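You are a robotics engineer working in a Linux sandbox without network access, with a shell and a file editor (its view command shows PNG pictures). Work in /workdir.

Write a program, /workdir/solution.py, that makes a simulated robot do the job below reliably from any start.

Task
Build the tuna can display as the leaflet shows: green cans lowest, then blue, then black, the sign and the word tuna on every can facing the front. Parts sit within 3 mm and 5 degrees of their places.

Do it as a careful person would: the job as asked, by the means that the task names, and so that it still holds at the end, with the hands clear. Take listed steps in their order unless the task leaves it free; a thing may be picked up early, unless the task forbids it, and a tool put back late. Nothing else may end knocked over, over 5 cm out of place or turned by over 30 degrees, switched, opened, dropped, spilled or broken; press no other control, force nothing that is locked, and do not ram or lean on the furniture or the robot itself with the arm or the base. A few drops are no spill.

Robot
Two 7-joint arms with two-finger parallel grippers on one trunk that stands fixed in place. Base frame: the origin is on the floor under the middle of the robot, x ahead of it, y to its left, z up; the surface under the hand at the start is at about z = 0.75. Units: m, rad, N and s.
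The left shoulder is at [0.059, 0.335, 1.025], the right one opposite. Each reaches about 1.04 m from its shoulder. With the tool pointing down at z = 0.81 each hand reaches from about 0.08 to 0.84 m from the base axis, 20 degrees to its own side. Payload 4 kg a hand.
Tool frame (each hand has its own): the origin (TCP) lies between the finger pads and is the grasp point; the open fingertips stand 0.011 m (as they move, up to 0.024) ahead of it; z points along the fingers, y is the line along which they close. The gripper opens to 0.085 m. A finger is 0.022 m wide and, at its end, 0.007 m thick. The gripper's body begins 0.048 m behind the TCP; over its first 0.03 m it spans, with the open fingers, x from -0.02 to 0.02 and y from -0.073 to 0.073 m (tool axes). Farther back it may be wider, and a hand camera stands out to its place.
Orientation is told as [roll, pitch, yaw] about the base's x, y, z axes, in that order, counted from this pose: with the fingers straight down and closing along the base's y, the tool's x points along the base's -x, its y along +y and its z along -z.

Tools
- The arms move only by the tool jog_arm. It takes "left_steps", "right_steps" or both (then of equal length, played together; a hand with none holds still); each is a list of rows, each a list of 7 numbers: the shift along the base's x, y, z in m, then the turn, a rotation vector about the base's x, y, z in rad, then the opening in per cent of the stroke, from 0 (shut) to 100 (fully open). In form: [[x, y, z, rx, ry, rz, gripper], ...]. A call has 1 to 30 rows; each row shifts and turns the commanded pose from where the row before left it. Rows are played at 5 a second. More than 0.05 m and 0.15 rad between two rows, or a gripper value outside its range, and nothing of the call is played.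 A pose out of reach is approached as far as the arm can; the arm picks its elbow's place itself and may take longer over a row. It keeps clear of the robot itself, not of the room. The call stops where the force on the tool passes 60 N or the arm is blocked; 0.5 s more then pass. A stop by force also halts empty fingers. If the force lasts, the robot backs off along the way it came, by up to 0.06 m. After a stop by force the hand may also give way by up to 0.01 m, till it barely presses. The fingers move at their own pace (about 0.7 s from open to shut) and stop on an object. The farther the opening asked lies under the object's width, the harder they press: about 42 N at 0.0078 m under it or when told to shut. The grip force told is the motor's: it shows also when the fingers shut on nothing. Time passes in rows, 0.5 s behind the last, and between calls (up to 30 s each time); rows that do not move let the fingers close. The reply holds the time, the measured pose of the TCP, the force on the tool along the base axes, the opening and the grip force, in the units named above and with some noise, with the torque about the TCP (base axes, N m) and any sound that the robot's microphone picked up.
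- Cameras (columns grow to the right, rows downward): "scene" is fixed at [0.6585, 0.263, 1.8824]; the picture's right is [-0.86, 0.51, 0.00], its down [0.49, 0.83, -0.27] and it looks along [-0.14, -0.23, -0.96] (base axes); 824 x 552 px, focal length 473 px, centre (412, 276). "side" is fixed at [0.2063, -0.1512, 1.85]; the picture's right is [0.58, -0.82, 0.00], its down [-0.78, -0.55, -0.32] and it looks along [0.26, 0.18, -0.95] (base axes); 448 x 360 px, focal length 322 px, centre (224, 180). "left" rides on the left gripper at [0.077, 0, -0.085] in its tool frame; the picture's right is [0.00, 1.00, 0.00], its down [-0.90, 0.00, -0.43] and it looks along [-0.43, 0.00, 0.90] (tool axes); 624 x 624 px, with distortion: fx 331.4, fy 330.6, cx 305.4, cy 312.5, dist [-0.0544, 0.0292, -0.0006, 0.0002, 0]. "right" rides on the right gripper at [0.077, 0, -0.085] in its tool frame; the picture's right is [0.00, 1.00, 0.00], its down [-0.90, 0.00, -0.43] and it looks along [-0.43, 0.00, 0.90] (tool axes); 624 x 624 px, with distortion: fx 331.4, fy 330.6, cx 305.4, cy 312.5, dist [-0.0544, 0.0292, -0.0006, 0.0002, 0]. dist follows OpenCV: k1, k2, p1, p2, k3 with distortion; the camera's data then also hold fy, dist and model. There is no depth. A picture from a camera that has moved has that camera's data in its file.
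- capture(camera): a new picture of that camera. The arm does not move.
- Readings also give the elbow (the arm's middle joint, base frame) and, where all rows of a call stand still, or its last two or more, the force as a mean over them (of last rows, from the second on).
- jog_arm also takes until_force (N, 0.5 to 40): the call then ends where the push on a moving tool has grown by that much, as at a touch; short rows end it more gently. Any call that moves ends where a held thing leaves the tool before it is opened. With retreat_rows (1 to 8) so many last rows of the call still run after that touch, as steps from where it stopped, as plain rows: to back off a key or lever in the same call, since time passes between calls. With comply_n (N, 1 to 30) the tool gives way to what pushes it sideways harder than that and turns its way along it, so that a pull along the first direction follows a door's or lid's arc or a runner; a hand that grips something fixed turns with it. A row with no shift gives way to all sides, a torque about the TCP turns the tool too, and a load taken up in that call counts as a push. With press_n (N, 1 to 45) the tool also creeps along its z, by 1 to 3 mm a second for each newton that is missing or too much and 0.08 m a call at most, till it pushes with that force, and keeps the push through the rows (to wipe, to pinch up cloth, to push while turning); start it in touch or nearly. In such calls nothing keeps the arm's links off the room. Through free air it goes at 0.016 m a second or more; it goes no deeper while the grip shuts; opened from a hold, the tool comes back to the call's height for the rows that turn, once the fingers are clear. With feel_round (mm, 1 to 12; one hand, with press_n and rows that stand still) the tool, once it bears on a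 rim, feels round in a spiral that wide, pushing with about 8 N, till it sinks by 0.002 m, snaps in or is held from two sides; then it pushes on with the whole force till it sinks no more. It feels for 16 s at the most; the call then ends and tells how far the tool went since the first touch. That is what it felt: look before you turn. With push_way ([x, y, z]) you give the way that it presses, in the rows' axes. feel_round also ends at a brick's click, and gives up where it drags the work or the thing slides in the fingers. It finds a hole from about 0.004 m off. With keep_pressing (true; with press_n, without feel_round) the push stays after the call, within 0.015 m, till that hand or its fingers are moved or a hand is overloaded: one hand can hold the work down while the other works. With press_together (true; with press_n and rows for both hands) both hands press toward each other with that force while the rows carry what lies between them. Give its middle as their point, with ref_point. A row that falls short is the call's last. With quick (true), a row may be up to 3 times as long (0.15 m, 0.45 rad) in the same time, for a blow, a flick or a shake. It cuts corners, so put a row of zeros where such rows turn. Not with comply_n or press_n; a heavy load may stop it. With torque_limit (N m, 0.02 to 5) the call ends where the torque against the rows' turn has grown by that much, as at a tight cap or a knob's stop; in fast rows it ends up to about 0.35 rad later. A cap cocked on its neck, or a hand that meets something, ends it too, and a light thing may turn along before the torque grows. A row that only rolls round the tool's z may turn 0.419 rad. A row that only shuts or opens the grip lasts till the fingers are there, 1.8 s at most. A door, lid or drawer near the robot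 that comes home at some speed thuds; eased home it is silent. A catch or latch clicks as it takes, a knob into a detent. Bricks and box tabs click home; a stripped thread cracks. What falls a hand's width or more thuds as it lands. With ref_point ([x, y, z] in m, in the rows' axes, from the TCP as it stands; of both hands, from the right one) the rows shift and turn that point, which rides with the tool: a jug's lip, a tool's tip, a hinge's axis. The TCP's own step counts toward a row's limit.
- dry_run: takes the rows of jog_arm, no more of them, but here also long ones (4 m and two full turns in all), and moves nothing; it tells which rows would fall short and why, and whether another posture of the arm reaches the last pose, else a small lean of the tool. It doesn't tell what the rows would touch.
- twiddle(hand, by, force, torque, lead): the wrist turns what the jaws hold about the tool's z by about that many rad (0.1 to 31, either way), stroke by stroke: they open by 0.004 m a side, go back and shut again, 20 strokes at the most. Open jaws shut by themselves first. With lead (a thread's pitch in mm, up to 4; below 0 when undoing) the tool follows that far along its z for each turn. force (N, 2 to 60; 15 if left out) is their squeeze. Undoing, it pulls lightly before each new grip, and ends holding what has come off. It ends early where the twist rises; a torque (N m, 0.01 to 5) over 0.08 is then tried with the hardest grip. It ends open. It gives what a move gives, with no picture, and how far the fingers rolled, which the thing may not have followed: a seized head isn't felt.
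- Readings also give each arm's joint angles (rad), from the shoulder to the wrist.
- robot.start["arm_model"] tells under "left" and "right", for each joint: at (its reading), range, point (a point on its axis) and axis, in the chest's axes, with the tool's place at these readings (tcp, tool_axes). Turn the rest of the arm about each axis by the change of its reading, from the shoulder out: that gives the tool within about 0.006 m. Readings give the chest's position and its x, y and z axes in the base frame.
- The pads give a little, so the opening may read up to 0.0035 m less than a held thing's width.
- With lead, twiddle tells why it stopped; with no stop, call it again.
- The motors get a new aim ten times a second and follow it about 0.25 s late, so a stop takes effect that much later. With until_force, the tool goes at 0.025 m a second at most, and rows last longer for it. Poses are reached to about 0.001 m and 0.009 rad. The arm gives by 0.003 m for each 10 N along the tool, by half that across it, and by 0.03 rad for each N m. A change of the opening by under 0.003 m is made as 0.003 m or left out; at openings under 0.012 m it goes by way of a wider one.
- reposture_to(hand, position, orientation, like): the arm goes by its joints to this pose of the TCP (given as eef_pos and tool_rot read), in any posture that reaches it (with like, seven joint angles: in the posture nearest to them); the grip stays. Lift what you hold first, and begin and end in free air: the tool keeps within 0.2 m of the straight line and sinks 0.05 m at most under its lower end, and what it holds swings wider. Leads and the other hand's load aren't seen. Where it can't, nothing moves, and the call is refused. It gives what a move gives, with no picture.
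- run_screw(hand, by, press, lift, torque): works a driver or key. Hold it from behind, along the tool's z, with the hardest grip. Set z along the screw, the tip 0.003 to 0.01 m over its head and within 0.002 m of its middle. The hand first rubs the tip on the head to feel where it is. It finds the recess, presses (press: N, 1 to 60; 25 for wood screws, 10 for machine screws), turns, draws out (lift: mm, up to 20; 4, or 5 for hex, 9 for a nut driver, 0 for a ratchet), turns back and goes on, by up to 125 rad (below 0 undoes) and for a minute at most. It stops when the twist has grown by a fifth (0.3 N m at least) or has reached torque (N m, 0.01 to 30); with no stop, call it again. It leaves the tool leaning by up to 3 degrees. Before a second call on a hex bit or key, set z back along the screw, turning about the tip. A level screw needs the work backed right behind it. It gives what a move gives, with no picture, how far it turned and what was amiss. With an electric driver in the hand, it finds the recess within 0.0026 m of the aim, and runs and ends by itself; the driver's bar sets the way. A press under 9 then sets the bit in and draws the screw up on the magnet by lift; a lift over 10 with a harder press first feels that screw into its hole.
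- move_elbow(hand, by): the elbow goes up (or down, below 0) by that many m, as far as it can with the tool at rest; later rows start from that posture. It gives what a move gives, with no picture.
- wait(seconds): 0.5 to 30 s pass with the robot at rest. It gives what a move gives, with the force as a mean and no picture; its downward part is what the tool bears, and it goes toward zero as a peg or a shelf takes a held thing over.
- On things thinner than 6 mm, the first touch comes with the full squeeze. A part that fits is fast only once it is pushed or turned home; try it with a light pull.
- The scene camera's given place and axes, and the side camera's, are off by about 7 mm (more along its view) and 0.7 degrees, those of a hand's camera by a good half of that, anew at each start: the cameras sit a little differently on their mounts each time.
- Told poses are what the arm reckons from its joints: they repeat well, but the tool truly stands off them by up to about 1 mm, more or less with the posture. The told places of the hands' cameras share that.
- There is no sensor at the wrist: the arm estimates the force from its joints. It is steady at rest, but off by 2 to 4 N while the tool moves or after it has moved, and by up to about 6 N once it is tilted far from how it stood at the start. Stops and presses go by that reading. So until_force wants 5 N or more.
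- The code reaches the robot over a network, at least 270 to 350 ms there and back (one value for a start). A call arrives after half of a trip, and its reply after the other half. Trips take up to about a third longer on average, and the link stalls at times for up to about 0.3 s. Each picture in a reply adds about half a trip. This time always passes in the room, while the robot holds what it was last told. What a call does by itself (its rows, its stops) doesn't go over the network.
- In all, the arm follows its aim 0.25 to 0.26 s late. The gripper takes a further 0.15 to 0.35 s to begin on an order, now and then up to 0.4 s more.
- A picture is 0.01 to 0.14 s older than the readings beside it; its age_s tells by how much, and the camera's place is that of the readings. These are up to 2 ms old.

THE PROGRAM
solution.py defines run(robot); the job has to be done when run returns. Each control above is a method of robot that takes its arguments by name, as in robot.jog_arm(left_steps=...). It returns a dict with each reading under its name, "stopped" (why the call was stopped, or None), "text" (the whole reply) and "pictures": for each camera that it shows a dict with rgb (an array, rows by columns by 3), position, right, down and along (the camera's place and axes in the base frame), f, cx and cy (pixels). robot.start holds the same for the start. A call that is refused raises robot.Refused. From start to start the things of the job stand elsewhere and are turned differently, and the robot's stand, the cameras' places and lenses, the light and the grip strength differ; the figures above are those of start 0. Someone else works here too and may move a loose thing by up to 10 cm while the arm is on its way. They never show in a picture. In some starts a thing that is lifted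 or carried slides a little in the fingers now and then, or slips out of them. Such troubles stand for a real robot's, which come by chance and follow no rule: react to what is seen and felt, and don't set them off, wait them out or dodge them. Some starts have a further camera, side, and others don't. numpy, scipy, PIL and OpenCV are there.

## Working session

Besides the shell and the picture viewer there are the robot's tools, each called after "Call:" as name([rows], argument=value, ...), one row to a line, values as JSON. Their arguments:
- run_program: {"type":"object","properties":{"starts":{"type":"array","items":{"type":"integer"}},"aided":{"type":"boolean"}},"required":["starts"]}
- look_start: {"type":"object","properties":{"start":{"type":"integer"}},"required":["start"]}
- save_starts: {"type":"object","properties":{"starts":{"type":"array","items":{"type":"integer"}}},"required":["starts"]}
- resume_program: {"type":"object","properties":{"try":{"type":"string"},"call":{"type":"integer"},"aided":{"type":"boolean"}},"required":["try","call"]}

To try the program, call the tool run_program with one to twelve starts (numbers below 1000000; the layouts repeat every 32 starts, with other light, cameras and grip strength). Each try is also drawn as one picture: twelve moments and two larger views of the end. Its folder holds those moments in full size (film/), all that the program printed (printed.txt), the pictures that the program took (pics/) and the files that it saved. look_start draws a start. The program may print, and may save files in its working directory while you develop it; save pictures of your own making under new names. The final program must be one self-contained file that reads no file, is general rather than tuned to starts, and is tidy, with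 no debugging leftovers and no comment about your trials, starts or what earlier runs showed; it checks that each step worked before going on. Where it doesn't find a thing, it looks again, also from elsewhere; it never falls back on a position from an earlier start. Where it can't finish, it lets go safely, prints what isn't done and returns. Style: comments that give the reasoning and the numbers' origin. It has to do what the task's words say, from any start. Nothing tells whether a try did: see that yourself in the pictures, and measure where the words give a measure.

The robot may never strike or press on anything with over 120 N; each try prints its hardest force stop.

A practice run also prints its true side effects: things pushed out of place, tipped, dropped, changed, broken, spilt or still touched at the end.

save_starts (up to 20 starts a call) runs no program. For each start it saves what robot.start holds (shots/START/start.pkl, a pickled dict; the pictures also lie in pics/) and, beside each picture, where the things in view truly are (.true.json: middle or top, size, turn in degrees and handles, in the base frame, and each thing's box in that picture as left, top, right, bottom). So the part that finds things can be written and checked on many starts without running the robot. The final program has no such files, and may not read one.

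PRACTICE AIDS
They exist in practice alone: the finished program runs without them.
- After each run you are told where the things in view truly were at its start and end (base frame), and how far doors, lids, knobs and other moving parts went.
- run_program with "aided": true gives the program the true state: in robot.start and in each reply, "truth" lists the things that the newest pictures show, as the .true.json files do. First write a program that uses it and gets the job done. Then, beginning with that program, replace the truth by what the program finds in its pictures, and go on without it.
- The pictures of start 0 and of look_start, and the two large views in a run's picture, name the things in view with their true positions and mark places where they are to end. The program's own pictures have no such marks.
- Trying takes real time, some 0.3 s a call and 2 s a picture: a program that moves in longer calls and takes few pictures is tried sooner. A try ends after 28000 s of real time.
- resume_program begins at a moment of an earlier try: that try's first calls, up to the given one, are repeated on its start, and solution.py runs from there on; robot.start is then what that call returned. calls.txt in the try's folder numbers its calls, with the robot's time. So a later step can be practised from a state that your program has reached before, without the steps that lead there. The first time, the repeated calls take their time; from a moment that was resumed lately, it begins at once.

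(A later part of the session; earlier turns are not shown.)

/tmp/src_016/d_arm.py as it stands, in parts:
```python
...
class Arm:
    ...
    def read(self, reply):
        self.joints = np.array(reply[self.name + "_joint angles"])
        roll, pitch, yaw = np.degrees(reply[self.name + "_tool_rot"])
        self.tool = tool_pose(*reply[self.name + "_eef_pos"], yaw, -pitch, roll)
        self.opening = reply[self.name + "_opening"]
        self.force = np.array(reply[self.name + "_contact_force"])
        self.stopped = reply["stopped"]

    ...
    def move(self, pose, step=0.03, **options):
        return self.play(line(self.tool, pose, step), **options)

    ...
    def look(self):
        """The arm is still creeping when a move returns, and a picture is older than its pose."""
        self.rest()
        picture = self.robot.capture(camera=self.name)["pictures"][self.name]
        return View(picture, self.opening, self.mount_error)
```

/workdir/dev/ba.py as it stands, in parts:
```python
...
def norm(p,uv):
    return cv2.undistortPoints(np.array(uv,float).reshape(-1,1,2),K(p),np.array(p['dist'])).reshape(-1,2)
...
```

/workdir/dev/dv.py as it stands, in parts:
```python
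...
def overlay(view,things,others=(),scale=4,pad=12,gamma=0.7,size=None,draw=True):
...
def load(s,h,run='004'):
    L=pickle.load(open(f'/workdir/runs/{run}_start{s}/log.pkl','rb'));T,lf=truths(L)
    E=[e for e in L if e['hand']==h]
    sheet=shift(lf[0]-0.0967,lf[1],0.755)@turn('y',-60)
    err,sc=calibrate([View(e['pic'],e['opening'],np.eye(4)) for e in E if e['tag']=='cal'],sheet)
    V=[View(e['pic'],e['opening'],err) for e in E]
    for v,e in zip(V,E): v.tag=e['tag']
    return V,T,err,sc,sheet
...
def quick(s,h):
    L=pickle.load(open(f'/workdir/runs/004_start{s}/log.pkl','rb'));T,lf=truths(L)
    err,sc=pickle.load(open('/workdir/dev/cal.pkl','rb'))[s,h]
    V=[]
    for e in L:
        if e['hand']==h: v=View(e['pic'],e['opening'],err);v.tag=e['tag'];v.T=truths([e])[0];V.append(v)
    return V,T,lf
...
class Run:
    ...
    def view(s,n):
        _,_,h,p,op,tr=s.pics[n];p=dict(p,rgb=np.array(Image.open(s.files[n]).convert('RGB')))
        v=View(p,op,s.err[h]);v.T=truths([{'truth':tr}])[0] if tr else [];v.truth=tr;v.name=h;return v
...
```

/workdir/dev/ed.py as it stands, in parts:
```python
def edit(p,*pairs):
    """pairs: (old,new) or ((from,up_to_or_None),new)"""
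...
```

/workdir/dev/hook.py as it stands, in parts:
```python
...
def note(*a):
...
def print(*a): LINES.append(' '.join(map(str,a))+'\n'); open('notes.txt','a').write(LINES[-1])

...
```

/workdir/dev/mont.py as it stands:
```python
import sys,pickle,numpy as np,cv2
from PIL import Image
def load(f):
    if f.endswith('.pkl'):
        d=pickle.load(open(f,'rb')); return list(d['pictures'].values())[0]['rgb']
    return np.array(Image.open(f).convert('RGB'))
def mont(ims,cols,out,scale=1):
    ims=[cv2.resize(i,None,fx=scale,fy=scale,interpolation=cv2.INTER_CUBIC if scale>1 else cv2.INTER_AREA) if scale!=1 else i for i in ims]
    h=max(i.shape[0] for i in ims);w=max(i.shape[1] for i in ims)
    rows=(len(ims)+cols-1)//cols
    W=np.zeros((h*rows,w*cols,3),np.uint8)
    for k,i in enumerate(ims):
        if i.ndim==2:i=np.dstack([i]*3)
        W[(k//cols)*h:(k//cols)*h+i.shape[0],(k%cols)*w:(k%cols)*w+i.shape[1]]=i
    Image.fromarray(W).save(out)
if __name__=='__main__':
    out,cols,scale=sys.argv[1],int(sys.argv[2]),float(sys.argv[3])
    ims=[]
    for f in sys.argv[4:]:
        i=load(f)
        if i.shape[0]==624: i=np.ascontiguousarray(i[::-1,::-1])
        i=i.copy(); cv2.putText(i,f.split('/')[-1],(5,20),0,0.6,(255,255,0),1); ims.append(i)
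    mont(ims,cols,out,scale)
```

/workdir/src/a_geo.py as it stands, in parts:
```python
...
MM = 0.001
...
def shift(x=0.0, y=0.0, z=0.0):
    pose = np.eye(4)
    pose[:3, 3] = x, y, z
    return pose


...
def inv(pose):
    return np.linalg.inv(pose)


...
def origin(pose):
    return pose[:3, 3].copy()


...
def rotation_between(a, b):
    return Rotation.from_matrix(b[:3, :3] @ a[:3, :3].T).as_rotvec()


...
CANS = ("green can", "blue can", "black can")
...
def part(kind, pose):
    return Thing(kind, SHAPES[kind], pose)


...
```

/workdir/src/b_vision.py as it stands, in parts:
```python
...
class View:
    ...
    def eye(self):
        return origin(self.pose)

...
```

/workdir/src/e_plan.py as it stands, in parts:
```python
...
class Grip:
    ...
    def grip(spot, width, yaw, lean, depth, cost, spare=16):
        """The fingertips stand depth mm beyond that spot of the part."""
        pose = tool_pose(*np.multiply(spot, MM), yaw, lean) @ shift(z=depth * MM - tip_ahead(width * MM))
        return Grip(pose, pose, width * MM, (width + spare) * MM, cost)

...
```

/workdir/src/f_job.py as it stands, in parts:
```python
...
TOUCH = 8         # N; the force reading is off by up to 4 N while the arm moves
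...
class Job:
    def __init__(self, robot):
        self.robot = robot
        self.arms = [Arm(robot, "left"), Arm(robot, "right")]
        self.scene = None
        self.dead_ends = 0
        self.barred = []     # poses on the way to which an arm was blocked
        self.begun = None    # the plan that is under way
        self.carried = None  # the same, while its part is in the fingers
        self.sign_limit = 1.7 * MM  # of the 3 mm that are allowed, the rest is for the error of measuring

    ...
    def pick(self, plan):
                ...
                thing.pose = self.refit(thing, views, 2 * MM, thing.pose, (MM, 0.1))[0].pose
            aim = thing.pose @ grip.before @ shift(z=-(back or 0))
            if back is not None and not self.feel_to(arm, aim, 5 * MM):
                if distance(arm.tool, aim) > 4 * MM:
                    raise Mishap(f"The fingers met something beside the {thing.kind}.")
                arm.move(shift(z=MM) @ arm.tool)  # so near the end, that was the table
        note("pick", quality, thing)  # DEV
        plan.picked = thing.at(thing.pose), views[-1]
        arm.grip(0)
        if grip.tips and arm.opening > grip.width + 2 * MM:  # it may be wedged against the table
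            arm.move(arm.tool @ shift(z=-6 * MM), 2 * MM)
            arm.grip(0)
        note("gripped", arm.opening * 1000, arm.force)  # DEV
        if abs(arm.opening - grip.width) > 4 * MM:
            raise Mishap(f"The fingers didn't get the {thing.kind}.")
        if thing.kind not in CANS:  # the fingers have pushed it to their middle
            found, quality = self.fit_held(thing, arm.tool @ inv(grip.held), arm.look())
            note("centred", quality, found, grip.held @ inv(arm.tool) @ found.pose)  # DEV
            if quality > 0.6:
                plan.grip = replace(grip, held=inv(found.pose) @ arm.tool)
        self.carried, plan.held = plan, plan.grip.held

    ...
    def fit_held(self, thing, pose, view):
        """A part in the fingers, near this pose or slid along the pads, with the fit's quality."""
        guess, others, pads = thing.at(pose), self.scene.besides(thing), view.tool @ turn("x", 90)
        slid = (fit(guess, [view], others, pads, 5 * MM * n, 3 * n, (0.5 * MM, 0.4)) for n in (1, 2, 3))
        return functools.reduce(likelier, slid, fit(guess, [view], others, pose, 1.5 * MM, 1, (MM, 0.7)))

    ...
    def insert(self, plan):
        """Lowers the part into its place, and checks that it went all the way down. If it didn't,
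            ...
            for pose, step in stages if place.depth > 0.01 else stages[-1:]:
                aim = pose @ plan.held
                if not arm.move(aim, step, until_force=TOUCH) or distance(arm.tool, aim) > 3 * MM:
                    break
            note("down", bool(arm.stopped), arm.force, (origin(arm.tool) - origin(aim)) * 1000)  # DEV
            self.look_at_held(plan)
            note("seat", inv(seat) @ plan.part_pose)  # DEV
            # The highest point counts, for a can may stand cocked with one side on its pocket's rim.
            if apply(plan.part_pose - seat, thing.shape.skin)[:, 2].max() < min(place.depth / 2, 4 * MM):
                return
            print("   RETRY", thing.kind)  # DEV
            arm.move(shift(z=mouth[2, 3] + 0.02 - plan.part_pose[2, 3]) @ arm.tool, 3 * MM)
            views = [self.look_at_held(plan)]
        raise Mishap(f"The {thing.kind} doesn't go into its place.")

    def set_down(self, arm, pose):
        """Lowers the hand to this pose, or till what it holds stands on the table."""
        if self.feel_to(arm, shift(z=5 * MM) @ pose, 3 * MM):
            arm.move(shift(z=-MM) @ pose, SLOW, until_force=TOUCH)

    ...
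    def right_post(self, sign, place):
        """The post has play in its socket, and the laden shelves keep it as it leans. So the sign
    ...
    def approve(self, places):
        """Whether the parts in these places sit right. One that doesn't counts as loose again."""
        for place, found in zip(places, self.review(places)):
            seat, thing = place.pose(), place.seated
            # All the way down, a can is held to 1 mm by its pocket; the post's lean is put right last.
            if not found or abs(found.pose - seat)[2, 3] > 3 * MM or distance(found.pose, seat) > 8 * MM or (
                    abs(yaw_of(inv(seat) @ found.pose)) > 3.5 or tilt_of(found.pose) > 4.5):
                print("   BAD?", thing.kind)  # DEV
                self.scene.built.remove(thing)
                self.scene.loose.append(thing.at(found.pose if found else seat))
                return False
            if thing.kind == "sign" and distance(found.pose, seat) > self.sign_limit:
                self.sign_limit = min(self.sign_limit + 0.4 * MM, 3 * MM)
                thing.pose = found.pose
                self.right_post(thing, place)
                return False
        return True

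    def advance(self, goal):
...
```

```bash
cd /workdir; python3 dev/check.py 021; python3 - <<'E'
import pickle,numpy as np
for r in ('019_start47','019_start37','021_start74'):
    L=[e for e in pickle.load(open(f'runs/{r}/log.pkl','rb')) if e[0]=='pic'];T={(t['name'],tuple(t['centre']),t['yaw'],t['tilt']) for e in L[-3:] for t in e[5]}
    b=[t for t in T if t[0]=='display base'][0];a=np.radians(b[2]+90);R=np.array([[np.cos(a),np.sin(a)],[-np.sin(a),np.cos(a)]])
    print(r,*[(t[0].split()[-2][:5],(R@(np.array(t[1])-b[1])[:2]*1000).round(1).tolist(),int(t[1][2]*1000),t[2]-b[2],t[3]) for t in sorted(T) if t[0]!='leaflet'])
E
grep -h " post 0" runs/021*/notes.txt | grep -o "err\[[^]]*\]" | tr '\n' ' '; grep -B3 -A12 "didn't get" runs/021_start68/notes.txt | cut -c1-130
```

```text
021_start43 OK  worst 2.1 mm (small spring water can), 2 deg (small sweet corn can) tilt 0
021_start44 OK  worst 2.3 mm (short shelf), 3 deg (small sweet corn can) tilt 0
021_start45 OK  worst 2.4 mm (small spring water can), 1 deg (display post) tilt 0
021_start64 OK  worst 2.2 mm (small spring water can), 2 deg (small sweet corn can) tilt 0
021_start65 OK  worst 1.4 mm (small sweet corn can), 2 deg (small sweet corn can) tilt 0
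021_start66 OK  worst 2.0 mm (small hot pepper can), 2 deg (small spring water can) tilt 1
021_start68 OK  worst 2.1 mm (short shelf), 1 deg (small sweet corn can) tilt 0
021_start74 BAD worst 3.1 mm (small spring water can), 2 deg (small spring water can) tilt 0
019_start47 ('displ', [0.0, 0.0], 772, 0.0, 0) ('displ', [34.0, -0.6], 846, 181.0, 1) ('displ', [35.0, -1.6], 933, 0.0, 1) ('long', [0.0, 0.0], 807, 1.0, 0) ('short', [1.0, -1.0], 852, 1.0, 0) ('peppe', [-16.5, 27.3], 873, 1.0, 0) ('peppe', [-16.6, -31.7], 873, 1.0, 0) ('water', [-18.9, 60.3], 828, 1.0, 0) ('water', [-19.0, -0.7], 828, 0.0, 0) ('water', [-18.1, -60.7], 828, 0.0, 0) ('corn', [-18.4, 90.3], 783, 1.0, 0) ('corn', [-17.5, 30.3], 783, 2.0, 0) ('corn', [-17.5, -29.7], 783, 1.0, 0) ('corn', [-17.6, -90.7], 783, 1.0, 0)
019_start37 ('displ', [0.0, 0.0], 772, 0.0, 0) ('displ', [35.4, -0.5], 846, 179.0, 0) ('displ', [34.4, -0.4], 933, -1.0, 0) ('long', [0.8, -1.1], 807, 0.0, 0) ('short', [1.0, -0.2], 852, -1.0, 0) ('peppe', [-15.5, 29.8], 873, 0.0, 0) ('peppe', [-16.9, -29.7], 873, -1.0, 0) ('water', [-16.9, 59.4], 828, 1.0, 0) ('water', [-17.4, -1.3], 828, -1.0, 0) ('water', [-17.8, -61.0], 828, 0.0, 0) ('corn', [-17.0, 90.8], 783, 1.0, 0) ('corn', [-18.5, 30.3], 783, 0.0, 0) ('corn', [-18.0, -30.6], 783, -1.0, 0) ('corn', [-18.5, -91.2], 783, 0.0, 0)
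021_start74 ('corn', [-210.1, 681.8], 767, 193.0, 0) ('displ', [0.0, 0.0], 772, 0.0, 0) ('displ', [33.0, 0.4], 846, 179.0, 0) ('displ', [34.0, -0.6], 933, 0.0, 0) ('long', [-1.0, 1.0], 807, -1.0, 0) ('short', [-1.0, 0.0], 852, -1.0, 0) ('peppe', [-19.5, -29.7], 873, -1.0, 0) ('peppe', [-18.5, 30.3], 873, 0.0, 0) ('water', [-20.0, 2.3], 828, -2.0, 0) ('water', [-20.0, -58.7], 828, -1.0, 0) ('water', [-16.9, 62.3], 828, 0.0, 0) ('corn', [-18.4, 89.3], 783, 1.0, 0) ('corn', [-19.5, -30.7], 783, -1.0, 0) ('corn', [-18.5, 29.3], 783, 0.0, 0) ('corn', [-17.6, -90.7], 783, 1.0, 0)
err[0.9 0.7 -0.0] err[-0.2 -0.7 -0.6] err[-0.3 0.1 -0.4] err[0.2 -0.1 0.2] err[-0.6 -0.7 0.3] err[-0.1 -0.5 -1.0] err[-0.9 -0.5 0.3] err[2.2 0.9 0.3] err[-1.2 -0.6 0.7] err[-0.9 -0.5 0.2] err[-1.2 0.4 -0.0] err[-0.8 0.1 -0.0] err[-1.6 0.8 -0.6] err[-0.6 -0.2 0.2] err[1.3 0.8 -2.0] err[-2.7 2.1 -0.6] err[0.2 0.2 0.0] err[-0.4 0.2 -0.8] err[-0.9 -0.7 0.2] err[-0.5 -0.3 0.1] err[0.0 0.4 -0.9] err[0.5 -0.6 0.2] err[-3.5 1.6 -1.0] err[-2.2 1.4 -1.6] 601/599 t1221 PLAN sign right post -90.00 0.00 24.00
612/612 t1243 pick 0.83 sign err[-0.6 0.2 -0.2] 0.0d
615/612 t1249 gripped 28.30 [1.4 -0.3 7.4]
The fingers didn't get the sign.
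621/612 t1264 no route right False [824.4 -451.8 910.0][-81.3 127.6 23.3]
649/647 t1313 survey sign err[-0.7 0.4 0.1] 0.5d
649/647 t1313 PLAN sign right post -90.00 0.00 24.00
660/660 t1342 pick 0.81 sign err[-0.8 -0.0 -0.2] 0.4d
661/660 t1345 gripped 23.90 [-0.1 -0.8 5.3]
663/663 t1347 centred 0.91 sign err[-0.5 0.3 -0.5] 0.4d tilt31 [0.2 -0.2 -6.1][-0.2 0.4 0.2]
669/669 t1364 held 0.87 sign err[-0.4 -0.2 -0.0] -0.1d [-1.0 -0.0 0.2][-0.1 0.1 -0.0]
673/673 t1370 held 0.90 sign err[-0.4 -0.2 0.3] -0.1d [-0.8 -0.2 -0.1][-0.1 0.1 0.0]
677/677 t1375 held 0.94 sign err[-0.5 -0.2 0.5] -0.1d [-0.6 -0.1 0.2][-0.0 0.1 0.0]
679/677 t1379 post 0.90 post err[0.0 0.4 -0.9] 0.9d [0.1 0.2 -0.4][0.2 -0.1 0.0]
679/677 t1379 miss [-0.4 -0.3 24.0][0.2 0.3 -0.1]
682/682 t1383 held 0.82 sign err[-0.0 0.2 0.4] -0.2d [-0.9 -0.1 0.0][-0.2 -0.1 -0.1]
```

```bash
cd /workdir; for r in 021_start74 019_start47 019_start37 021_start45; do echo $r; grep -m1 " base base" runs/$r/notes.txt | cut -d' ' -f3-; awk '/PLAN/{s=($0~/shelf (left|right)/)} s' runs/$r/notes.txt | grep -B2 -A3 " seat " | grep -v "^--"| cut -c1-130 | cut -d' ' -f3-; done; echo; grep -h -B1 "review .* shelf" runs/021*/notes.txt runs/019*/notes.txt | grep -o "err\[[^]]*\] [-0-9.]*" | tr -d 'er[]' | paste - - | awk '{printf "%.1f %.1f %.1f | ", $5-$1,$6-$2,$8-$4}'; echo; grep -h " post 0" runs/021*/notes.txt | awk '{split($6,a,"["); if (a[2]>1.25||a[2]<-1.5) print}' ; grep -c " post 0" runs/021*/notes.txt
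```

```text
021_start74
base base err[-0.4 -0.8 0.3] -0.0d
down False [3.8 -5.7 5.6] [-0.0 -1.8 1.8]
held 0.71 long shelf err[0.7 -0.5 -0.0] -0.3d [1.4 0.3 -0.0][0.2 -0.6 -0.1]
seat [0.2 -1.4 0.4][0.1 -0.2 -0.4]
support 0.66 base err[-2.4 1.0 1.2] 0.1d [-2.1 -1.5 0.8][-0.1 0.2 -0.0]
review 0.73 long shelf err[-1.3 0.6 1.2] 0.2d [-1.0 0.9 -0.5][0.2 -0.2 -0.9] 3
PLAN short shelf right post -0.00 28.00 46.00
down False [-0.7 -1.4 0.5] [0.3 -0.2 1.1]
held 0.74 short shelf err[-0.7 2.0 -1.6] -0.1d tilt1 [0.3 0.1 0.4][0.0 -0.5 0.1]
seat [-0.0 0.2 0.0][0.1 -0.1 -0.2]
support 0.66 base err[-2.6 1.5 0.1] 0.2d [0.1 0.1 -0.1][0.1 -0.1 0.0]
review 0.74 short shelf err[-1.6 1.5 0.6] 0.1d [-0.8 -0.2 -0.1][0.1 0.2 -0.1] 3
019_start47
base base err[-0.4 -0.4 -0.4] 0.1d
down False [0.1 2.0 3.0] [0.3 -0.1 1.4]
held 0.74 long shelf err[-0.4 -0.9 -0.3] -0.4d [-0.7 -0.2 0.1][-0.0 -0.1 -0.1]
seat [-0.2 -0.2 0.5][0.0 -0.2 0.2]
no route left True [360.0 330.0 1080.0][31.3 -177.3 -0.0]
support 0.84 base err[-0.4 -0.6 0.0] 0.4d [-0.2 0.1 0.6][0.1 -0.2 0.0]
review 0.85 long shelf err[-0.8 -0.6 0.4] -0.5d [-0.3 0.0 -0.2][-0.1 0.0 0.1] 3
down False [-2.5 1.9 0.1] [0.3 -0.1 0.9]
held 0.79 short shelf err[-1.0 0.9 -0.9] -0.3d [0.1 -0.4 0.9][-0.1 -0.6 -0.2]
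seat [0.4 -0.4 0.3][0.0 -0.2 0.2]
support 0.89 base err[-0.2 -0.7 -0.2] 0.4d [0.3 -0.1 0.4][-0.0 -0.2 -0.1]
review 0.86 short shelf err[-0.5 -0.3 0.3] -0.6d [0.9 -1.7 -0.1][-0.1 -0.0 0.0] 3
019_start37
base base err[-0.4 -0.3 -0.0] -0.5d
down False [2.1 1.0 1.8] [0.4 -0.3 1.1]
held 0.80 long shelf err[-0.4 0.7 0.6] -0.3d [1.6 0.4 -0.3][0.0 -0.2 -0.1]
seat [0.6 -0.3 -0.0][-0.2 -0.1 0.3]
no route left True [360.0 330.0 1080.0][31.3 -177.3 -0.0]
joints differ [-0.24 0.11 -0.78 1.67 -3.06 -1.39 -0.70] [-0.64 0.29 -1.40 1.66 -2.85 -1.44 -0.94]
support 0.91 base err[-0.4 -0.0 -0.0] -0.6d [-0.1 -0.3 0.2][-0.2 -0.3 -0.0]
down False [1.9 1.0 1.5] [0.7 0.3 0.4]
held 0.73 short shelf err[-0.1 0.1 -1.2] -0.6d [0.3 -0.1 0.3][0.0 -0.4 -0.0]
seat [0.8 0.1 -0.1][-0.2 -0.2 0.0]
support 0.92 base err[-0.4 -0.0 -0.1] -0.6d [-0.4 -0.1 0.1][-0.1 -0.3 -0.0]
review 0.83 short shelf err[-0.2 0.4 0.6] -0.6d [1.5 0.2 0.2][-0.1 0.1 0.0] 3
021_start45
base base err[-0.5 0.2 -0.2] -0.6d
down False [0.5 1.3 1.6] [-0.1 -0.1 0.9]
held 0.75 long shelf err[-1.6 -0.1 -0.8] -0.0d [0.6 -0.2 -0.7][0.0 0.3 0.1]
seat [0.2 0.0 -0.6][0.1 0.0 -0.3]
support 0.78 base err[-1.2 1.0 -0.2] -0.8d [-0.5 0.2 0.1][-0.0 -0.1 -0.1]
review 0.80 long shelf err[-0.5 0.9 0.2] -0.0d [1.7 0.9 -0.0][-0.1 -0.0 -0.3] 3
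PLAN short shelf right post -0.00 28.00 46.00
down False [0.6 -1.6 1.5] [0.1 -0.2 0.9]
held 0.76 short shelf err[-0.0 0.1 -0.5] 0.1d [-0.1 -0.5 0.3][0.0 -0.5 -0.0]
seat [0.2 0.0 0.1][0.0 -0.6 -0.1]
support 0.77 base err[-1.0 0.8 0.1] -0.8d [0.1 -0.2 0.4][-0.1 -0.2 -0.0]
review 0.82 short shelf err[-0.3 -0.4 0.1] -0.4d [0.1 -0.7 -0.5][-0.1 -0.0 -0.5] 3

0.1 0.7 -0.3 | -0.4 0.2 0.1 | 0.2 -0.4 0.0 | -0.6 0.0 -0.5 | 0.7 -0.1 0.8 | 0.7 -1.2 0.4 | 0.8 -0.2 0.0 | 0.7 -0.7 -0.8 | 0.4 0.1 0.0 | -0.3 0.7 0.3 | 0.4 -0.7 -0.2 | -0.2 -0.1 0.2 | 0.5 -0.3 -0.1 | 0.0 -0.4 -0.2 | 1.1 -0.4 0.1 | 1.0 0.0 -0.1 | -0.3 -0.4 0.1 | 0.2 0.4 0.0 | 0.8 -0.1 0.4 | 0.4 0.0 1.0 | 0.3 -0.3 -0.1 | 0.5 0.3 -0.2 | 0.2 0.6 -0.2 | 0.7 -0.7 0.1 | -0.1 0.0 -0.3 | -0.5 0.1 -0.1 | 0.4 0.0 -0.9 | -0.3 0.2 -0.4 | 0.7 -1.0 0.8 | 0.9 -1.7 0.2 | 0.3 0.2 -0.1 | 0.4 -0.4 -0.3 | -0.4 0.0 -0.9 | -0.3 0.4 -1.0 | 
499/497 t996 post 0.93 post err[2.2 0.9 0.3] 0.2d tilt2 [5.1 0.9 0.4][0.1 0.2 -0.0]
338/336 t684 post 0.94 post err[-1.6 0.8 -0.6] 0.8d [0.2 0.5 0.1][0.0 -0.1 -0.0]
638/636 t1277 post 0.93 post err[1.3 0.8 -2.0] -0.1d [2.2 0.3 -1.3][0.7 -0.5 -0.0]
308/306 t627 post 0.93 post err[-2.7 2.1 -0.6] 0.1d [-0.0 0.8 -0.4][0.3 0.3 0.0]
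584/582 t1172 post 0.97 post err[-3.5 1.6 -1.0] 0.1d tilt2 [-3.1 1.3 -1.4][-0.6 -0.0 0.0]
726/724 t1448 post 0.89 post err[-2.2 1.4 -1.6] 0.5d tilt1 [-1.7 1.3 -2.0][0.3 -0.4 -0.0]
runs/021_start43/notes.txt:3
runs/021_start44/notes.txt:3
runs/021_start45/notes.txt:3
runs/021_start64/notes.txt:3
runs/021_start65/notes.txt:3
runs/021_start66/notes.txt:3
runs/021_start68/notes.txt:3
runs/021_start74/notes.txt:3
```

```bash
cd /workdir/dev; cat > /tmp/e.py <<'E'
import sys; sys.path.insert(0,'/workdir/dev')
from ed import edit
edit('src/f_job.py',
(('''        arm.grip(0)
        if grip.tips and''','''        note("gripped"'''),
'''        expected = arm.tool @ inv(grip.held)
        arm.grip(0)
        for _ in range(3):
            if grip.tips and arm.opening > grip.width + 2 * MM:  # half tipped, it may wedge on the table
                arm.move(arm.tool @ shift(z=-5 * MM), 2 * MM)
                arm.grip(0)
'''),
('self.fit_held(thing, arm.tool @ inv(grip.held), arm.look())','self.fit_held(thing, expected, arm.look())'),
('''        self.sign_limit =''','''        self.proper = {}     # for each part that has been checked: its exact place, in its own frame
        self.sign_limit ='''),
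('''< min(place.depth / 2, 4 * MM):
                return
''','''< min(place.depth / 2, 4 * MM):
                return None if on_post else self.even_out(plan, seat)
'''),
('''    def set_down(self''','''    def even_out(self, plan, seat):
        """A shelf sits up to 1.8 mm off, and a can has 1.3 mm of play in its pocket. So that the
        two don't add up, the can is slid toward the side where its exact place is."""
        place = plan.place
        exact = seat @ inv(place.offset) @ self.proper.get(place.support, np.eye(4)) @ place.offset
        way = origin(exact - plan.part_pose)[:2]
        length = np.linalg.norm(way)
        if plan.thing.kind in CANS and length > 0.7 * MM:
            _ = plan.arm.tool  # DEV
            plan.arm.move(shift(*way * min(1.5 * MM / length, 1)) @ plan.arm.tool, MM, until_force=TOUCH)
            note("evened", way * 1000, origin(plan.arm.tool - _) * 1000, plan.arm.force)  # DEV

    def set_down(self'''),
('''                self.right_post(thing, place)
                return False
''','''                self.right_post(thing, place)
                return False
            self.proper[thing] = inv(found.pose) @ seat
'''))
E
python3 /tmp/e.py; sed -n '/def pick/,/def lift/p' ../src/f_job.py | tail -24; sed -n 1,110p ../src/a_geo.py; sed -n '205,262p' ../src/a_geo.py
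```

```text
            if len(views) > 1:  # two views also tell how high the hand truly is
                thing.pose = self.refit(thing, views, 2 * MM, thing.pose, (MM, 0.1))[0].pose
            aim = thing.pose @ grip.before @ shift(z=-(back or 0))
            if back is not None and not self.feel_to(arm, aim, 5 * MM):
                if distance(arm.tool, aim) > 4 * MM:
                    raise Mishap(f"The fingers met something beside the {thing.kind}.")
                arm.move(shift(z=MM) @ arm.tool)  # so near the end, that was the table
        note("pick", quality, thing)  # DEV
        plan.picked = thing.at(thing.pose), views[-1]
        arm.grip(0)
        if grip.tips and arm.opening > grip.width + 2 * MM:  # it may be wedged against the table
            arm.move(arm.tool @ shift(z=-6 * MM), 2 * MM)
            arm.grip(0)
        note("gripped", arm.opening * 1000, arm.force)  # DEV
        if abs(arm.opening - grip.width) > 4 * MM:
            raise Mishap(f"The fingers didn't get the {thing.kind}.")
        if thing.kind not in CANS:  # the fingers have pushed it to their middle
            found, quality = self.fit_held(thing, arm.tool @ inv(grip.held), arm.look())
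            note("centred", quality, found, grip.held @ inv(arm.tool) @ found.pose)  # DEV
            if quality > 0.6:
                plan.grip = replace(grip, held=inv(found.pose) @ arm.tool)
        self.carried, plan.held = plan, plan.grip.held

    def lift(self, plan):
"""Builds the tuna can display: post, green cans, long shelf, blue cans, short shelf,
black cans, sign, in the leaflet's order.

The fits leave less than a millimetre of play, so both hand cameras are calibrated first.
Every part is found by fitting the edges of its shape to pictures: on the table, again in
the fingers together with its place, and a last time after it has been let go. A part that
cannot go to its place with one grip is first set down nearer and turned.

Poses are 4 x 4 matrices in the base frame, in metres; angles are in degrees. A part's own
x points to its back, y to the left and z up, so at yaw 0 it faces the robot.
"""
import functools
import itertools
from collections import Counter
from dataclasses import dataclass, replace

import cv2
import numpy as np
from scipy import fft, ndimage, optimize
from scipy.spatial.transform import Rotation

MM = 0.001


# ---------------------------------------------------------------------------- poses

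def shift(x=0.0, y=0.0, z=0.0):
    pose = np.eye(4)
    pose[:3, 3] = x, y, z
    return pose


def rotate(vector):
    """The pose for a rotation vector in rad."""
    pose = np.eye(4)
    pose[:3, :3] = cv2.Rodrigues(np.array(vector, float))[0]
    return pose


def turn(axis, degrees):
    return rotate(np.eye(3)["xyz".index(axis)] * np.radians(degrees))


def inv(pose):
    return np.linalg.inv(pose)


def apply(pose, points):
    return np.asarray(points) @ pose[:3, :3].T + pose[:3, 3]


def origin(pose):
    return pose[:3, 3].copy()


def wrap(degrees):
    return (degrees + 180.0) % 360.0 - 180.0


def yaw_of(pose):
    return np.degrees(np.arctan2(-pose[0, 1], pose[1, 1]))


def tilt_of(pose):
    return np.degrees(np.arccos(np.clip(pose[2, 2], -1, 1)))


def rotation_between(a, b):
    return Rotation.from_matrix(b[:3, :3] @ a[:3, :3].T).as_rotvec()


def distance(a, b):
    return np.linalg.norm(origin(a) - origin(b))


def angle(a, b):
    return np.degrees(np.linalg.norm(rotation_between(a, b)))


def unit(vectors):
    return vectors / (np.linalg.norm(vectors, axis=-1, keepdims=True) + 1e-12)


def tool_pose(x, y, z, yaw=0.0, lean=0.0, roll=0.0):
    """Fingers down. Yaw 0 has the camera toward the robot; the hand leans to the camera's side."""
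    down = np.diag([-1.0, 1.0, -1.0, 1.0])
    return shift(x, y, z) @ turn("z", yaw) @ turn("y", -lean) @ turn("x", roll) @ down


def line(a, b, step=0.03, level=False, laps=0, rows=1):
    """Poses from a to b, one for each row of jog_arm. The spin about the tool's own axis (or,
    to keep a load level, about the vertical) is kept apart from the rest of the rotation, so
    that whole laps can be added to it: the wrist may have to go the long way round."""
    axis = np.array([0.0, 0.0, -1.0]) if level else a[:3, 2]
    *vector, scalar = Rotation.from_rotvec(rotation_between(a, b)).as_quat()
    spin = 2 * np.arctan2(axis @ vector, scalar) + 2 * np.pi * laps
    rest = rotation_between(a, rotate(-spin * axis) @ b)
    swept = abs(spin) + np.linalg.norm(rest)
    rows = int(np.ceil(max(distance(a, b) / step, swept / 0.14, rows) - 0.02))  # a row may turn 0.15 rad
    poses = []
    for s in np.arange(1, rows + 1) / rows:
        ahead = s * spin if level else spin
        pose = rotate(ahead * axis) @ rotate(s * rest) @ rotate((s * spin - ahead) * axis) @ a
        pose[:3, 3] = (1 - s) * origin(a) + s * origin(b)
        poses.append(pose)
    return poses


# ---------------------------------------------------------------------------- shapes



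@dataclass(eq=False)
class Thing:
    kind: str
    shape: object
    pose: np.ndarray

    def at(self, pose):
        return replace(self, pose=pose)

    def flipped(self, axis):
        """The same outline, half a turn round one of its own axes."""
        centre = shift(*self.shape.ball[0])
        return self.at(self.pose @ centre @ turn(axis, 180) @ inv(centre))

    def hides(self, points, eye, grow=1.5 * MM):
        back = inv(self.pose)
        return self.shape.hides(apply(back, points), apply(back, eye), grow)

    @property
    def skin(self):
        return apply(self.pose, self.shape.skin)

    @property
    def middle(self):
        return apply(self.pose, self.shape.ball[0])


def clearance(points, things, margins=0.0, enough=0.06):
    """The smallest gap between the things and the points, each grown by its margin."""
    gap, margins = enough, np.broadcast_to(margins, len(points))
    for thing in things:
        local = (points - thing.pose[:3, 3]) @ thing.pose[:3, :3]
        centre, radius = thing.shape.ball
        offsets = local - centre
        near = np.einsum("ij,ij->i", offsets, offsets) < (radius + max(gap, 0) + margins) ** 2
        if near.any():
            gap = min(gap, (thing.shape.distance(local[near]) - margins[near]).min())
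    return gap


# ---------------------------------------------------------------------------- the kit
# Sizes in mm, measured in calibrated close-up pictures.

PITCH = 60           # from pocket to pocket
POCKET = 54.7        # inner width, for cans of 53
RIM = 4              # height of the pockets' rims
ROW_X = -52.3        # the pockets' middle, from the post
PLATE, SOCKET_TOP, SHELF_FLOOR, CAN_HEIGHT, POST_LENGTH = 14, 44, 7, 38, 164
SIGN_SOCKET = 20     # how far the sign goes down over the post
LABEL = Cylinder(25.65, 2, 34)  # a can's wall lies 1 mm inside its rims


class Can(Cylinder):
    def edges(self, eye):
        """The can's outline, the lid's two rings and the label's ends. The rest of the bare metal
        mirrors the room, so its edges come and go."""Traceback (most recent call last):
  File "/tmp/e.py", line 3, in <module>
    edit('src/f_job.py',
    ~~~~^^^^^^^^^^^^^^^^
    (('''        arm.grip(0)
    ^^^^^^^^^^^^^^^^^^^^^^^^
    ...<33 lines>...
                self.proper[thing] = inv(found.pose) @ seat
                ^^^^^^^^^^^^^^^^^^^^^^^^^^^^^^^^^^^^^^^^^^^
    '''))
    ^^^^^
  File "/workdir/dev/ed.py", line 8, in edit
    assert s.count(a)==1,(a,s.count(a));s=s.replace(a,b)
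           ^^^^^^^^^^^^^
AssertionError: ('        self.sign_limit =', 2)
```

```bash
cd /workdir; f=runs/021_start43/notes.txt; n=$(grep -n "RETRY" $f | head -1 | cut -d: -f1); sed -n "$((n-14)),$((n+50))p" $f | cut -c1-125 | cut -d' ' -f1,3- | sed 's/blue can //; s/long shelf //' | grep -v "^[0-9/]* miss"
```

```text
375/375 seat [-0.2 -0.2 0.5][-0.1 -0.1 -0.2]
380/375 PLAN right -60.00 18.00 53.00
390/390 pick 0.69 err[1.1 -0.7 -0.6] -1.0d
391/390 gripped 52.50 [-0.2 1.5 0.9]
396/396 held 9 err[1.4 -1.6 -1.2] -0.9d tilt1 [0.5 0.4 -0.3][0.3 0.4 1.0]
396/396 support 0.83 err[1.0 -0.2 -0.2] -0.1d [0.4 -0.6 0.2][0.0 0.0 -0.1]
399/399 held 9 err[1.4 -1.4 -0.9] -0.2d tilt1 [0.0 0.2 -0.1][-0.0 -0.0 0.0]
399/399 support 0.86 err[1.0 -0.1 -0.2] -0.1d [0.0 0.0 0.2][0.0 -0.0 -0.0]
400 stopped in row 6  [0.7, 0.7, 1.8] 1.328
400/399 down True [0.7 0.7 1.8] [0.8 0.5 5.0]
402/402 held 9 err[1.0 -0.8 -0.9] -1.2d [-0.3 0.2 -0.1][-0.0 -0.0 0.1]
402/402 seat [0.4 0.9 3.9][0.4 0.1 -0.1]
  RETRY blue can
405/405 held 9 err[0.4 -1.1 -1.2] -1.2d [0.1 -0.2 0.3][-0.0 0.0 -0.0]
405/405 support 0.85 err[0.7 -0.9 -0.3] -0.1d [-0.3 0.1 0.1][0.0 -0.0 -0.0]
408/408 held 9 err[0.8 -0.5 -0.3] -1.1d [-0.1 0.4 -0.1][0.1 -0.1 0.0]
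408/408 support 0.87 err[0.8 -1.0 -0.3] -0.2d [0.1 -0.0 0.1][-0.0 0.0 -0.0]
409 stopped in row 6  [-1.3, 0.9, -0.7] 1.335
409/408 down True [-1.3 0.9 -0.7] [-0.1 0.0 4.2]
411/411 held 9 err[0.8 -0.8 -0.7] -1.1d [0.1 -0.4 -0.2][0.3 0.1 0.0]
411/411 seat [-0.0 -0.3 3.3][0.1 0.1 0.1]
  RETRY blue can
414/414 held 9 err[0.9 -1.3 -1.3] -1.1d [-0.1 0.5 0.3][0.0 0.0 -0.0]
414/414 support 0.86 err[1.0 0.2 -0.3] -0.1d [0.2 0.3 0.1][0.0 0.0 0.1]
417/417 held 9 err[1.1 -0.8 -0.7] -1.1d [0.3 -0.4 0.2][-0.0 -0.1 0.0]
417/417 support 0.87 err[0.9 0.1 0.0] -0.1d [-0.1 -0.2 0.4][0.0 -0.0 -0.1]
418 stopped in row 6  [0.7, 0.6, 0.7] 1.34
418/417 down True [0.7 0.6 0.7] [0.2 0.5 5.2]
420/420 held 9 err[0.9 -1.4 -0.8] -1.0d [-0.2 0.3 -0.3][-0.0 0.0 0.0]
420/420 seat [-0.0 -0.1 3.8][0.1 0.0 0.1]
  RETRY blue can
423/423 held 9 err[1.0 -1.3 -0.7] -1.1d [-0.1 0.1 -0.0][-0.0 0.1 -0.1]
423/423 support 0.88 err[0.9 -0.8 -0.3] -0.1d [-0.0 0.2 0.1][0.0 -0.0 0.0]
426/426 held 9 err[0.5 -0.5 -0.7] -1.0d tilt1 [0.2 -0.1 0.3][-0.0 -0.1 -0.0]
426/426 support 0.89 err[0.9 -1.0 -0.6] -0.2d [0.1 -0.3 -0.2][0.0 -0.0 -0.1]
427 stopped in row 6  [-0.2, 0.6, 1.8] 1.339
427/426 down True [-0.2 0.6 1.8] [0.1 0.6 5.5]
429/429 held 9 err[0.7 -1.4 -0.8] -1.0d [0.2 0.0 -0.1][0.1 -0.0 0.1]
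429/429 seat [0.2 0.7 4.4][0.2 -0.0 0.2]
  RETRY blue can
432/432 held 9 err[0.3 -1.4 -0.9] -1.0d [-0.2 -0.1 -0.0][-0.0 0.1 -0.0]
432/432 support 0.84 err[0.9 -0.9 -0.3] -0.1d [-0.0 0.2 0.1][0.0 0.0 0.1]
435/435 held 9 err[0.4 -0.6 -0.8] -1.0d [-0.2 0.1 0.0][-0.0 -0.1 0.0]
435/435 support 0.86 err[0.9 -0.7 -0.0] -0.1d [-0.0 0.2 0.4][0.0 0.0 -0.0]
436/435 down False [0.4 1.5 1.9] [0.4 -0.7 1.1]
438/438 held 9 err[0.8 -1.3 -0.5] -1.0d [0.0 -0.1 -0.1][-0.0 -0.0 -0.0]
438/438 seat [0.5 -0.8 0.1][-0.2 -0.1 0.1]
456/456 support 0.88 base err[0.4 -0.7 -0.7] 0.1d [0.0 0.0 0.3][0.0 -0.2 -0.0]
456/456 review 0.80 err[-0.3 -0.6 -0.4] -0.1d [-0.3 0.1 0.4][-0.1 0.5 0.0] 3
456/456 review 0.82 err[0.2 -0.3 -0.4] 0.9d [-0.3 0.2 0.2][0.4 0.1 -0.0] 3
456/456 review 0.81 err[-0.1 -0.9 -0.3] -0.1d [-1.4 -1.1 0.5][-0.3 0.6 1.0] 3
458/456 PLAN short shelf right post -0.00 28.00 46.00
468/468 pick 0.72 short shelf err[0.9 0.4 -0.3] 0.2d
469/468 gripped 45.90 [1.3 1.8 2.4]
471/471 centred 0.76 short shelf err[1.2 -0.3 -1.2] 0.1d [1.1 0.0 0.2][0.1 -0.5 0.0]
```

```bash
cd /workdir/dev; python3 - <<'E'
s=open('/tmp/e.py').read()
s=s.replace("""('''        self.sign_limit =''','''        self.proper = {}     # for each part that has been checked: its exact place, in its own frame
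        self.sign_limit ='''),""","""('''        self.sign_limit = 1.7''','''        self.proper = {}     # for each part that has been checked: its exact place, in its own frame
        self.sign_limit = 1.7'''),""").replace("a can has 1.3 mm of play in its pocket","a can up to 0.9 mm off in its pocket").replace("1.5 * MM / length","1.3 * MM / length")
open('/tmp/e.py','w').write(s)
E
python3 /tmp/e.py; sed -n '/def insert/,/def set_down/p' ../src/f_job.py | tail -28; cat build.py; cd ..; grep -h "RIGHTING" -A16 runs/021_start66/notes.txt | cut -c1-130 | cut -d' ' -f3-
```

```text
            for pose, step in stages if place.depth > 0.01 else stages[-1:]:
                aim = pose @ plan.held
                if not arm.move(aim, step, until_force=TOUCH) or distance(arm.tool, aim) > 3 * MM:
                    break
            note("down", bool(arm.stopped), arm.force, (origin(arm.tool) - origin(aim)) * 1000)  # DEV
            self.look_at_held(plan)
            note("seat", inv(seat) @ plan.part_pose)  # DEV
            # The highest point counts, for a can may stand cocked with one side on its pocket's rim.
            if apply(plan.part_pose - seat, thing.shape.skin)[:, 2].max() < min(place.depth / 2, 4 * MM):
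                return None if on_post else self.even_out(plan, seat)
            print("   RETRY", thing.kind)  # DEV
            arm.move(shift(z=mouth[2, 3] + 0.02 - plan.part_pose[2, 3]) @ arm.tool, 3 * MM)
            views = [self.look_at_held(plan)]
        raise Mishap(f"The {thing.kind} doesn't go into its place.")

    def even_out(self, plan, seat):
        """A shelf sits up to 1.8 mm off, and a can up to 0.9 mm off in its pocket. So that the
        two don't add up, the can is slid toward the side where its exact place is."""
        place = plan.place
        exact = seat @ inv(place.offset) @ self.proper.get(place.support, np.eye(4)) @ place.offset
        way = origin(exact - plan.part_pose)[:2]
        length = np.linalg.norm(way)
        if plan.thing.kind in CANS and length > 0.7 * MM:
            _ = plan.arm.tool  # DEV
            plan.arm.move(shift(*way * min(1.3 * MM / length, 1)) @ plan.arm.tool, MM, until_force=TOUCH)
            note("evened", way * 1000, origin(plan.arm.tool - _) * 1000, plan.arm.force)  # DEV

    def set_down(self, arm, pose):
import sys,re,glob
def cat(dev):
    return ''.join(''.join(l for l in open(f) if '# DEV' not in l or (dev and not l.startswith('from '))) for f in sorted(glob.glob('/workdir/src/*.py')))
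if __name__=='__main__':
    extra=sys.argv[1:]
    open('/workdir/solution.py','w').write(cat(False) if extra==['final'] else cat(True)+''.join(open(f).read() for f in ['/workdir/dev/hook.py']+extra))
 RIGHTING [3.3 0.4 0. ]
pick 0.79 sign err[-2.5 0.8 -0.3] 0.0d tilt1
gripped 24.00 [0.3 -1.0 1.1]
centred 0.88 sign err[-1.3 0.7 -0.5] 0.1d tilt1 [-0.2 0.3 0.0][-0.0 -0.9 0.3]
support 0.70 base err[-2.5 1.7 0.2] 0.1d [-0.3 0.3 0.5][0.1 0.0 0.0]
review 0.70 sign err[-2.1 1.3 -0.4] 0.2d tilt1 [-1.3 0.2 -0.6][0.0 -0.5 0.1] 3
is built.
```

```bash
cd /workdir; for r in 66 74; do f=runs/021_start$r/notes.txt; head -9 $f | cut -c1-200 | cut -d' ' -f3-; grep "PLAN\| pick " $f | cut -d' ' -f3- | awk '/PLAN/{a=($0~/left/)?"L":"R"} /pick/{match($0,/err\[[^]]*\]/); printf "%s%s ",a,substr($0,RSTART+3,RLENGTH-3)}'; echo; grep -B1 "review" $f | grep support | cut -d' ' -f4-9 | tr '\n' ';'; echo; done; cd dev; cat > /tmp/a.py <<'E'
import sys; sys.path.insert(0,'/workdir/dev')
from dv import *
ims=[]
for r in (66,74):
    R=Run(f'021_start{r}');n=list(R.pics)[-2];v=R.view(n);e=[e for e in R.states if e[2]=='support'][-1]
    print({h:(origin(R.err[h])*1000,np.degrees(rotation_between(np.eye(4),R.err[h]))) for h in R.err})
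    ims.append(overlay(v,[part(*e[7][0])],[part(*t) for t in e[4][1:]],size=700))
mont(ims,2,'m.png',1)
E
OMP_NUM_THREADS=1 python3 /tmp/a.py
```

```text
bench bench@[656.7 45.4 737.5] -0.0d
calibrated 6 0.07
calibrated 6 0.09
base base err[-0.9 1.5 -0.2] 0.4d
height 0.75 [0.0 0.0 -0.9][0.0 0.0 0.0]
survey green can err[-2.2 0.9 -0.0] 0.0d long shelf err[-2.3 0.4 0.3] -0.1d green can err[-1.7 1.2 -0.0] -0.0d green can err[-1.9 0.7 -0.0] 1.0d green can err[-2.5 0.1 -0.1] 1.0d
height 0.84 [0.0 0.0 0.2][0.0 0.0 0.0]
survey blue can err[0.1 1.2 0.1] 2.0d black can err[-0.1 1.1 0.1] 1.0d sign err[-0.3 0.2 0.1] -0.2d post err[-0.6 0.6 0.1] -0.0d black can err[-0.1 1.4 0.1] 1.0d short shelf err[0.1 0.7 0.5
bench bench@[657.6 51.7 737.5] -0.0d
R[-0.5 0.6 0.6] L[-2.0 0.9 0.2] L[-2.0 0.2 0.3] L[-2.8 0.1 0.2] L[-1.5 0.4 0.1] L[-2.8 0.3 -0.3] R[-0.3 1.0 0.3] R[0.2 0.9 0.2] R[0.2 0.6 0.2] R[0.1 0.5 0.6] R[-0.5 1.1 0.4] R[0.1 0.9 0.3] R[0.2 0.3 0.5] R[-0.5 0.3 0.5] R[-2.5 0.8 -0.3] 
0.73 base err[-2.4 1.4 -0.8] 0.1d;0.75 base err[-2.6 1.7 -0.7] 0.1d;0.82 base err[-2.5 1.6 -0.5] 0.1d;0.80 base err[-2.4 1.4 -1.0] 0.1d;0.75 base err[-2.3 1.5 -0.4] 0.2d;0.78 base err[-2.4 1.3 -0.6] 0.1d;0.74 base err[-2.2 1.5 -0.3] 0.1d;0.70 base err[-2.5 1.7 0.2] 0.1d;
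bench bench@[663.4 -99.9 737.5] -0.0d
calibrated 6 0.13
calibrated 6 0.13
base base err[-0.4 -0.8 0.3] -0.0d
height 0.84 [0.0 0.0 0.2][0.0 0.0 0.0]
survey green can err[1.1 -0.7 0.1] 0.0d green can err[0.4 -0.9 -0.1] -0.0d long shelf err[0.1 -1.6 0.5] -0.4d green can err[0.4 -0.6 0.2] 1.0d green can err[0.8 -0.8 -0.0] 0.0d
height 0.82 [0.0 0.0 -0.7][0.0 0.0 0.0]
joints differ [-0.28 0.60 0.02 1.24 0.00 1.22 2.99] [-0.44 0.61 -0.29 1.25 0.20 1.22 2.85]
survey sign err[-0.1 1.1 0.0] -0.4d blue can err[0.2 0.9 0.0] 1.0d black can err[0.0 0.5 -0.1] 0.0d post err[0.2 1.2 -0.4] -0.1d blue can err[-0.5 1.1 0.1] 0.0d blue can err[-0.1 1.7 -0.1] 
R[-0.3 1.0 -0.1] R[1.8 0.8 1.6] L[0.6 -1.0 0.2] L[0.1 -0.2 0.0] L[0.1 -1.4 0.3] L[0.2 -1.0 0.2] L[0.2 -1.2 0.4] L[-0.1 -0.3 0.6] R[-0.1 0.4 -0.5] R[0.3 1.4 -0.5] R[-0.9 1.0 -0.6] R[-0.1 0.6 -0.5] R[0.5 2.4 -0.4] R[-0.6 2.3 -0.7] R[0.3 0.0 -0.5] R[-0.1 1.5 0.1] 
0.69 base err[-2.3 1.1 0.3] 0.1d;0.82 base err[-0.3 2.4 -0.7] 0.1d;0.66 base err[-2.4 1.0 1.2] 0.1d;0.66 base err[-2.7 1.5 0.5] 0.1d;0.66 base err[-2.6 1.5 0.1] 0.2d;0.69 base err[-1.7 0.5 0.7] -0.5d;0.69 base err[-1.5 0.5 0.3] -0.5d;
{'left': (array([-2.49,  1.96, -0.34]), array([-0.22,  0.21, -0.53])), 'right': (array([ 4.73, -0.71,  3.04]), array([-0.13, -0.04, -0.04]))}
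{'left': (array([ 0.79, -0.78, -0.28]), array([0.38, 0.1 , 0.12])), 'right': (array([-1.11, -1.15, -1.41]), array([-0.58,  0.18,  0.56]))}
```

View /workdir/dev/m.png

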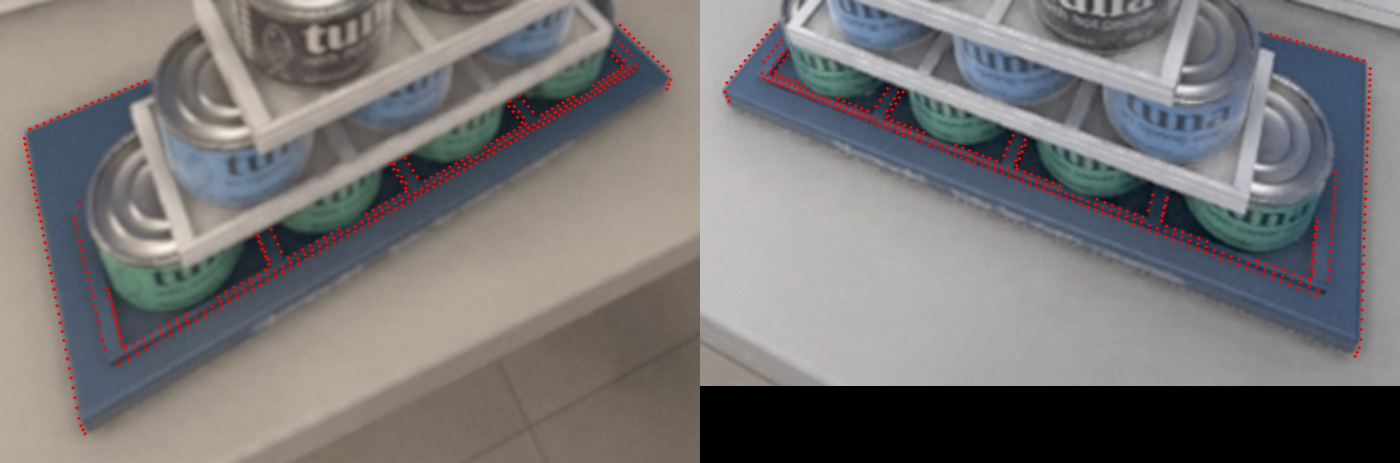

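```bash
cd /workdir; cat > solution.py <<'E'
import numpy as np
def run(robot):
    r=robot.jog_arm(left_steps=[[0.002,-0.027,0,0,0,-0.037,0]]*7);print(r['t'],r['stopped'],r['left_eef_pos'],r['left_opening'])
    for i in range(4):
        r=robot.capture(camera='scene')
        print(r.get('t'),[(t['centre'],t['tilt']) for t in r['truth'] if 'corn can' in t['name']][:1])
    raise RuntimeError('only a test')
E
```

```text
(no output)
```

Call:
resume_program(try="019_start35", call=154, aided=true)

```text
start 35: the program crashed; ended at 318 s after 5 calls; force stops 0; side effects: mini corn on the floor; picture: runs/022_start35/film.png
truly, at the start (base frame, m): display base middle [0.587, -0.099, 0.772], turned -90.0 degrees; display post middle [0.791, -0.52, 0.756], turned -96.0 degrees; small sweet corn can middle [0.557, 0.118, 0.769], turned -69.0 degrees; small sweet corn can middle [0.582, 0.247, 0.769], turned -84.0 degrees; small sweet corn can middle [0.648, 0.116, 0.769], turned -135.0 degrees; small sweet corn can middle [0.682, 0.237, 0.769], turned 39.0 degrees; long shelf middle [0.82, 0.259, 0.755], turned -75.0 degrees; small spring water can middle [0.565, -0.293, 0.769], turned -109.0 degrees; small spring water can middle [0.588, -0.385, 0.769], turned -83.0 degrees; small spring water can middle [0.591, -0.511, 0.769], turned -33.0 degrees; short shelf middle [0.777, -0.4, 0.755], turned -90.0 degrees; small hot pepper can middle [0.664, -0.293, 0.769], turned -43.0 degrees; small hot pepper can middle [0.681, -0.409, 0.769], turned -106.0 degrees; display sign middle [0.866, -0.391, 0.775], turned -98.0 degrees; leaflet middle [0.816, -0.09, 0.883], turned -90.0 degrees
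truly, at the end (base frame, m): display base middle [0.587, -0.099, 0.772], turned -90.0 degrees; display post middle [0.621, -0.099, 0.846], turned 90.0 degrees; small sweet corn can middle [0.301, 0.219, 0.019], turned 132.0 degrees; small sweet corn can middle [0.582, 0.247, 0.769], turned -84.0 degrees; small sweet corn can middle [0.648, 0.116, 0.769], turned -135.0 degrees; small sweet corn can middle [0.682, 0.237, 0.769], turned 39.0 degrees; long shelf middle [0.82, 0.259, 0.755], turned -75.0 degrees; small spring water can middle [0.565, -0.293, 0.769], turned -109.0 degrees; small spring water can middle [0.588, -0.385, 0.769], turned -83.0 degrees; small spring water can middle [0.591, -0.511, 0.769], turned -33.0 degrees; short shelf middle [0.777, -0.4, 0.755], turned -90.0 degrees; small hot pepper can middle [0.664, -0.293, 0.769], turned -43.0 degrees; small hot pepper can middle [0.681, -0.409, 0.769], turned -106.0 degrees; display sign middle [0.866, -0.391, 0.775], turned -98.0 degrees; leaflet middle [0.816, -0.09, 0.883], turned -90.0 degrees
315.6 stopped in row 5 (left hand): the held thing left the tool; the commanded pose is now the measured one [0.5632, -0.0133, 0.8404] 0.0
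None [([0.513, 0.223, 0.776], 90)]
None [([0.493, 0.258, 0.775], 79)]
None [([0.38, 0.275, 0.051], 111)]
None [([0.302, 0.218, 0.02], 2)]
Traceback (most recent call last):
  File "solution.py", line 7, in run
    raise RuntimeError('only a test')
RuntimeError: only a test
```

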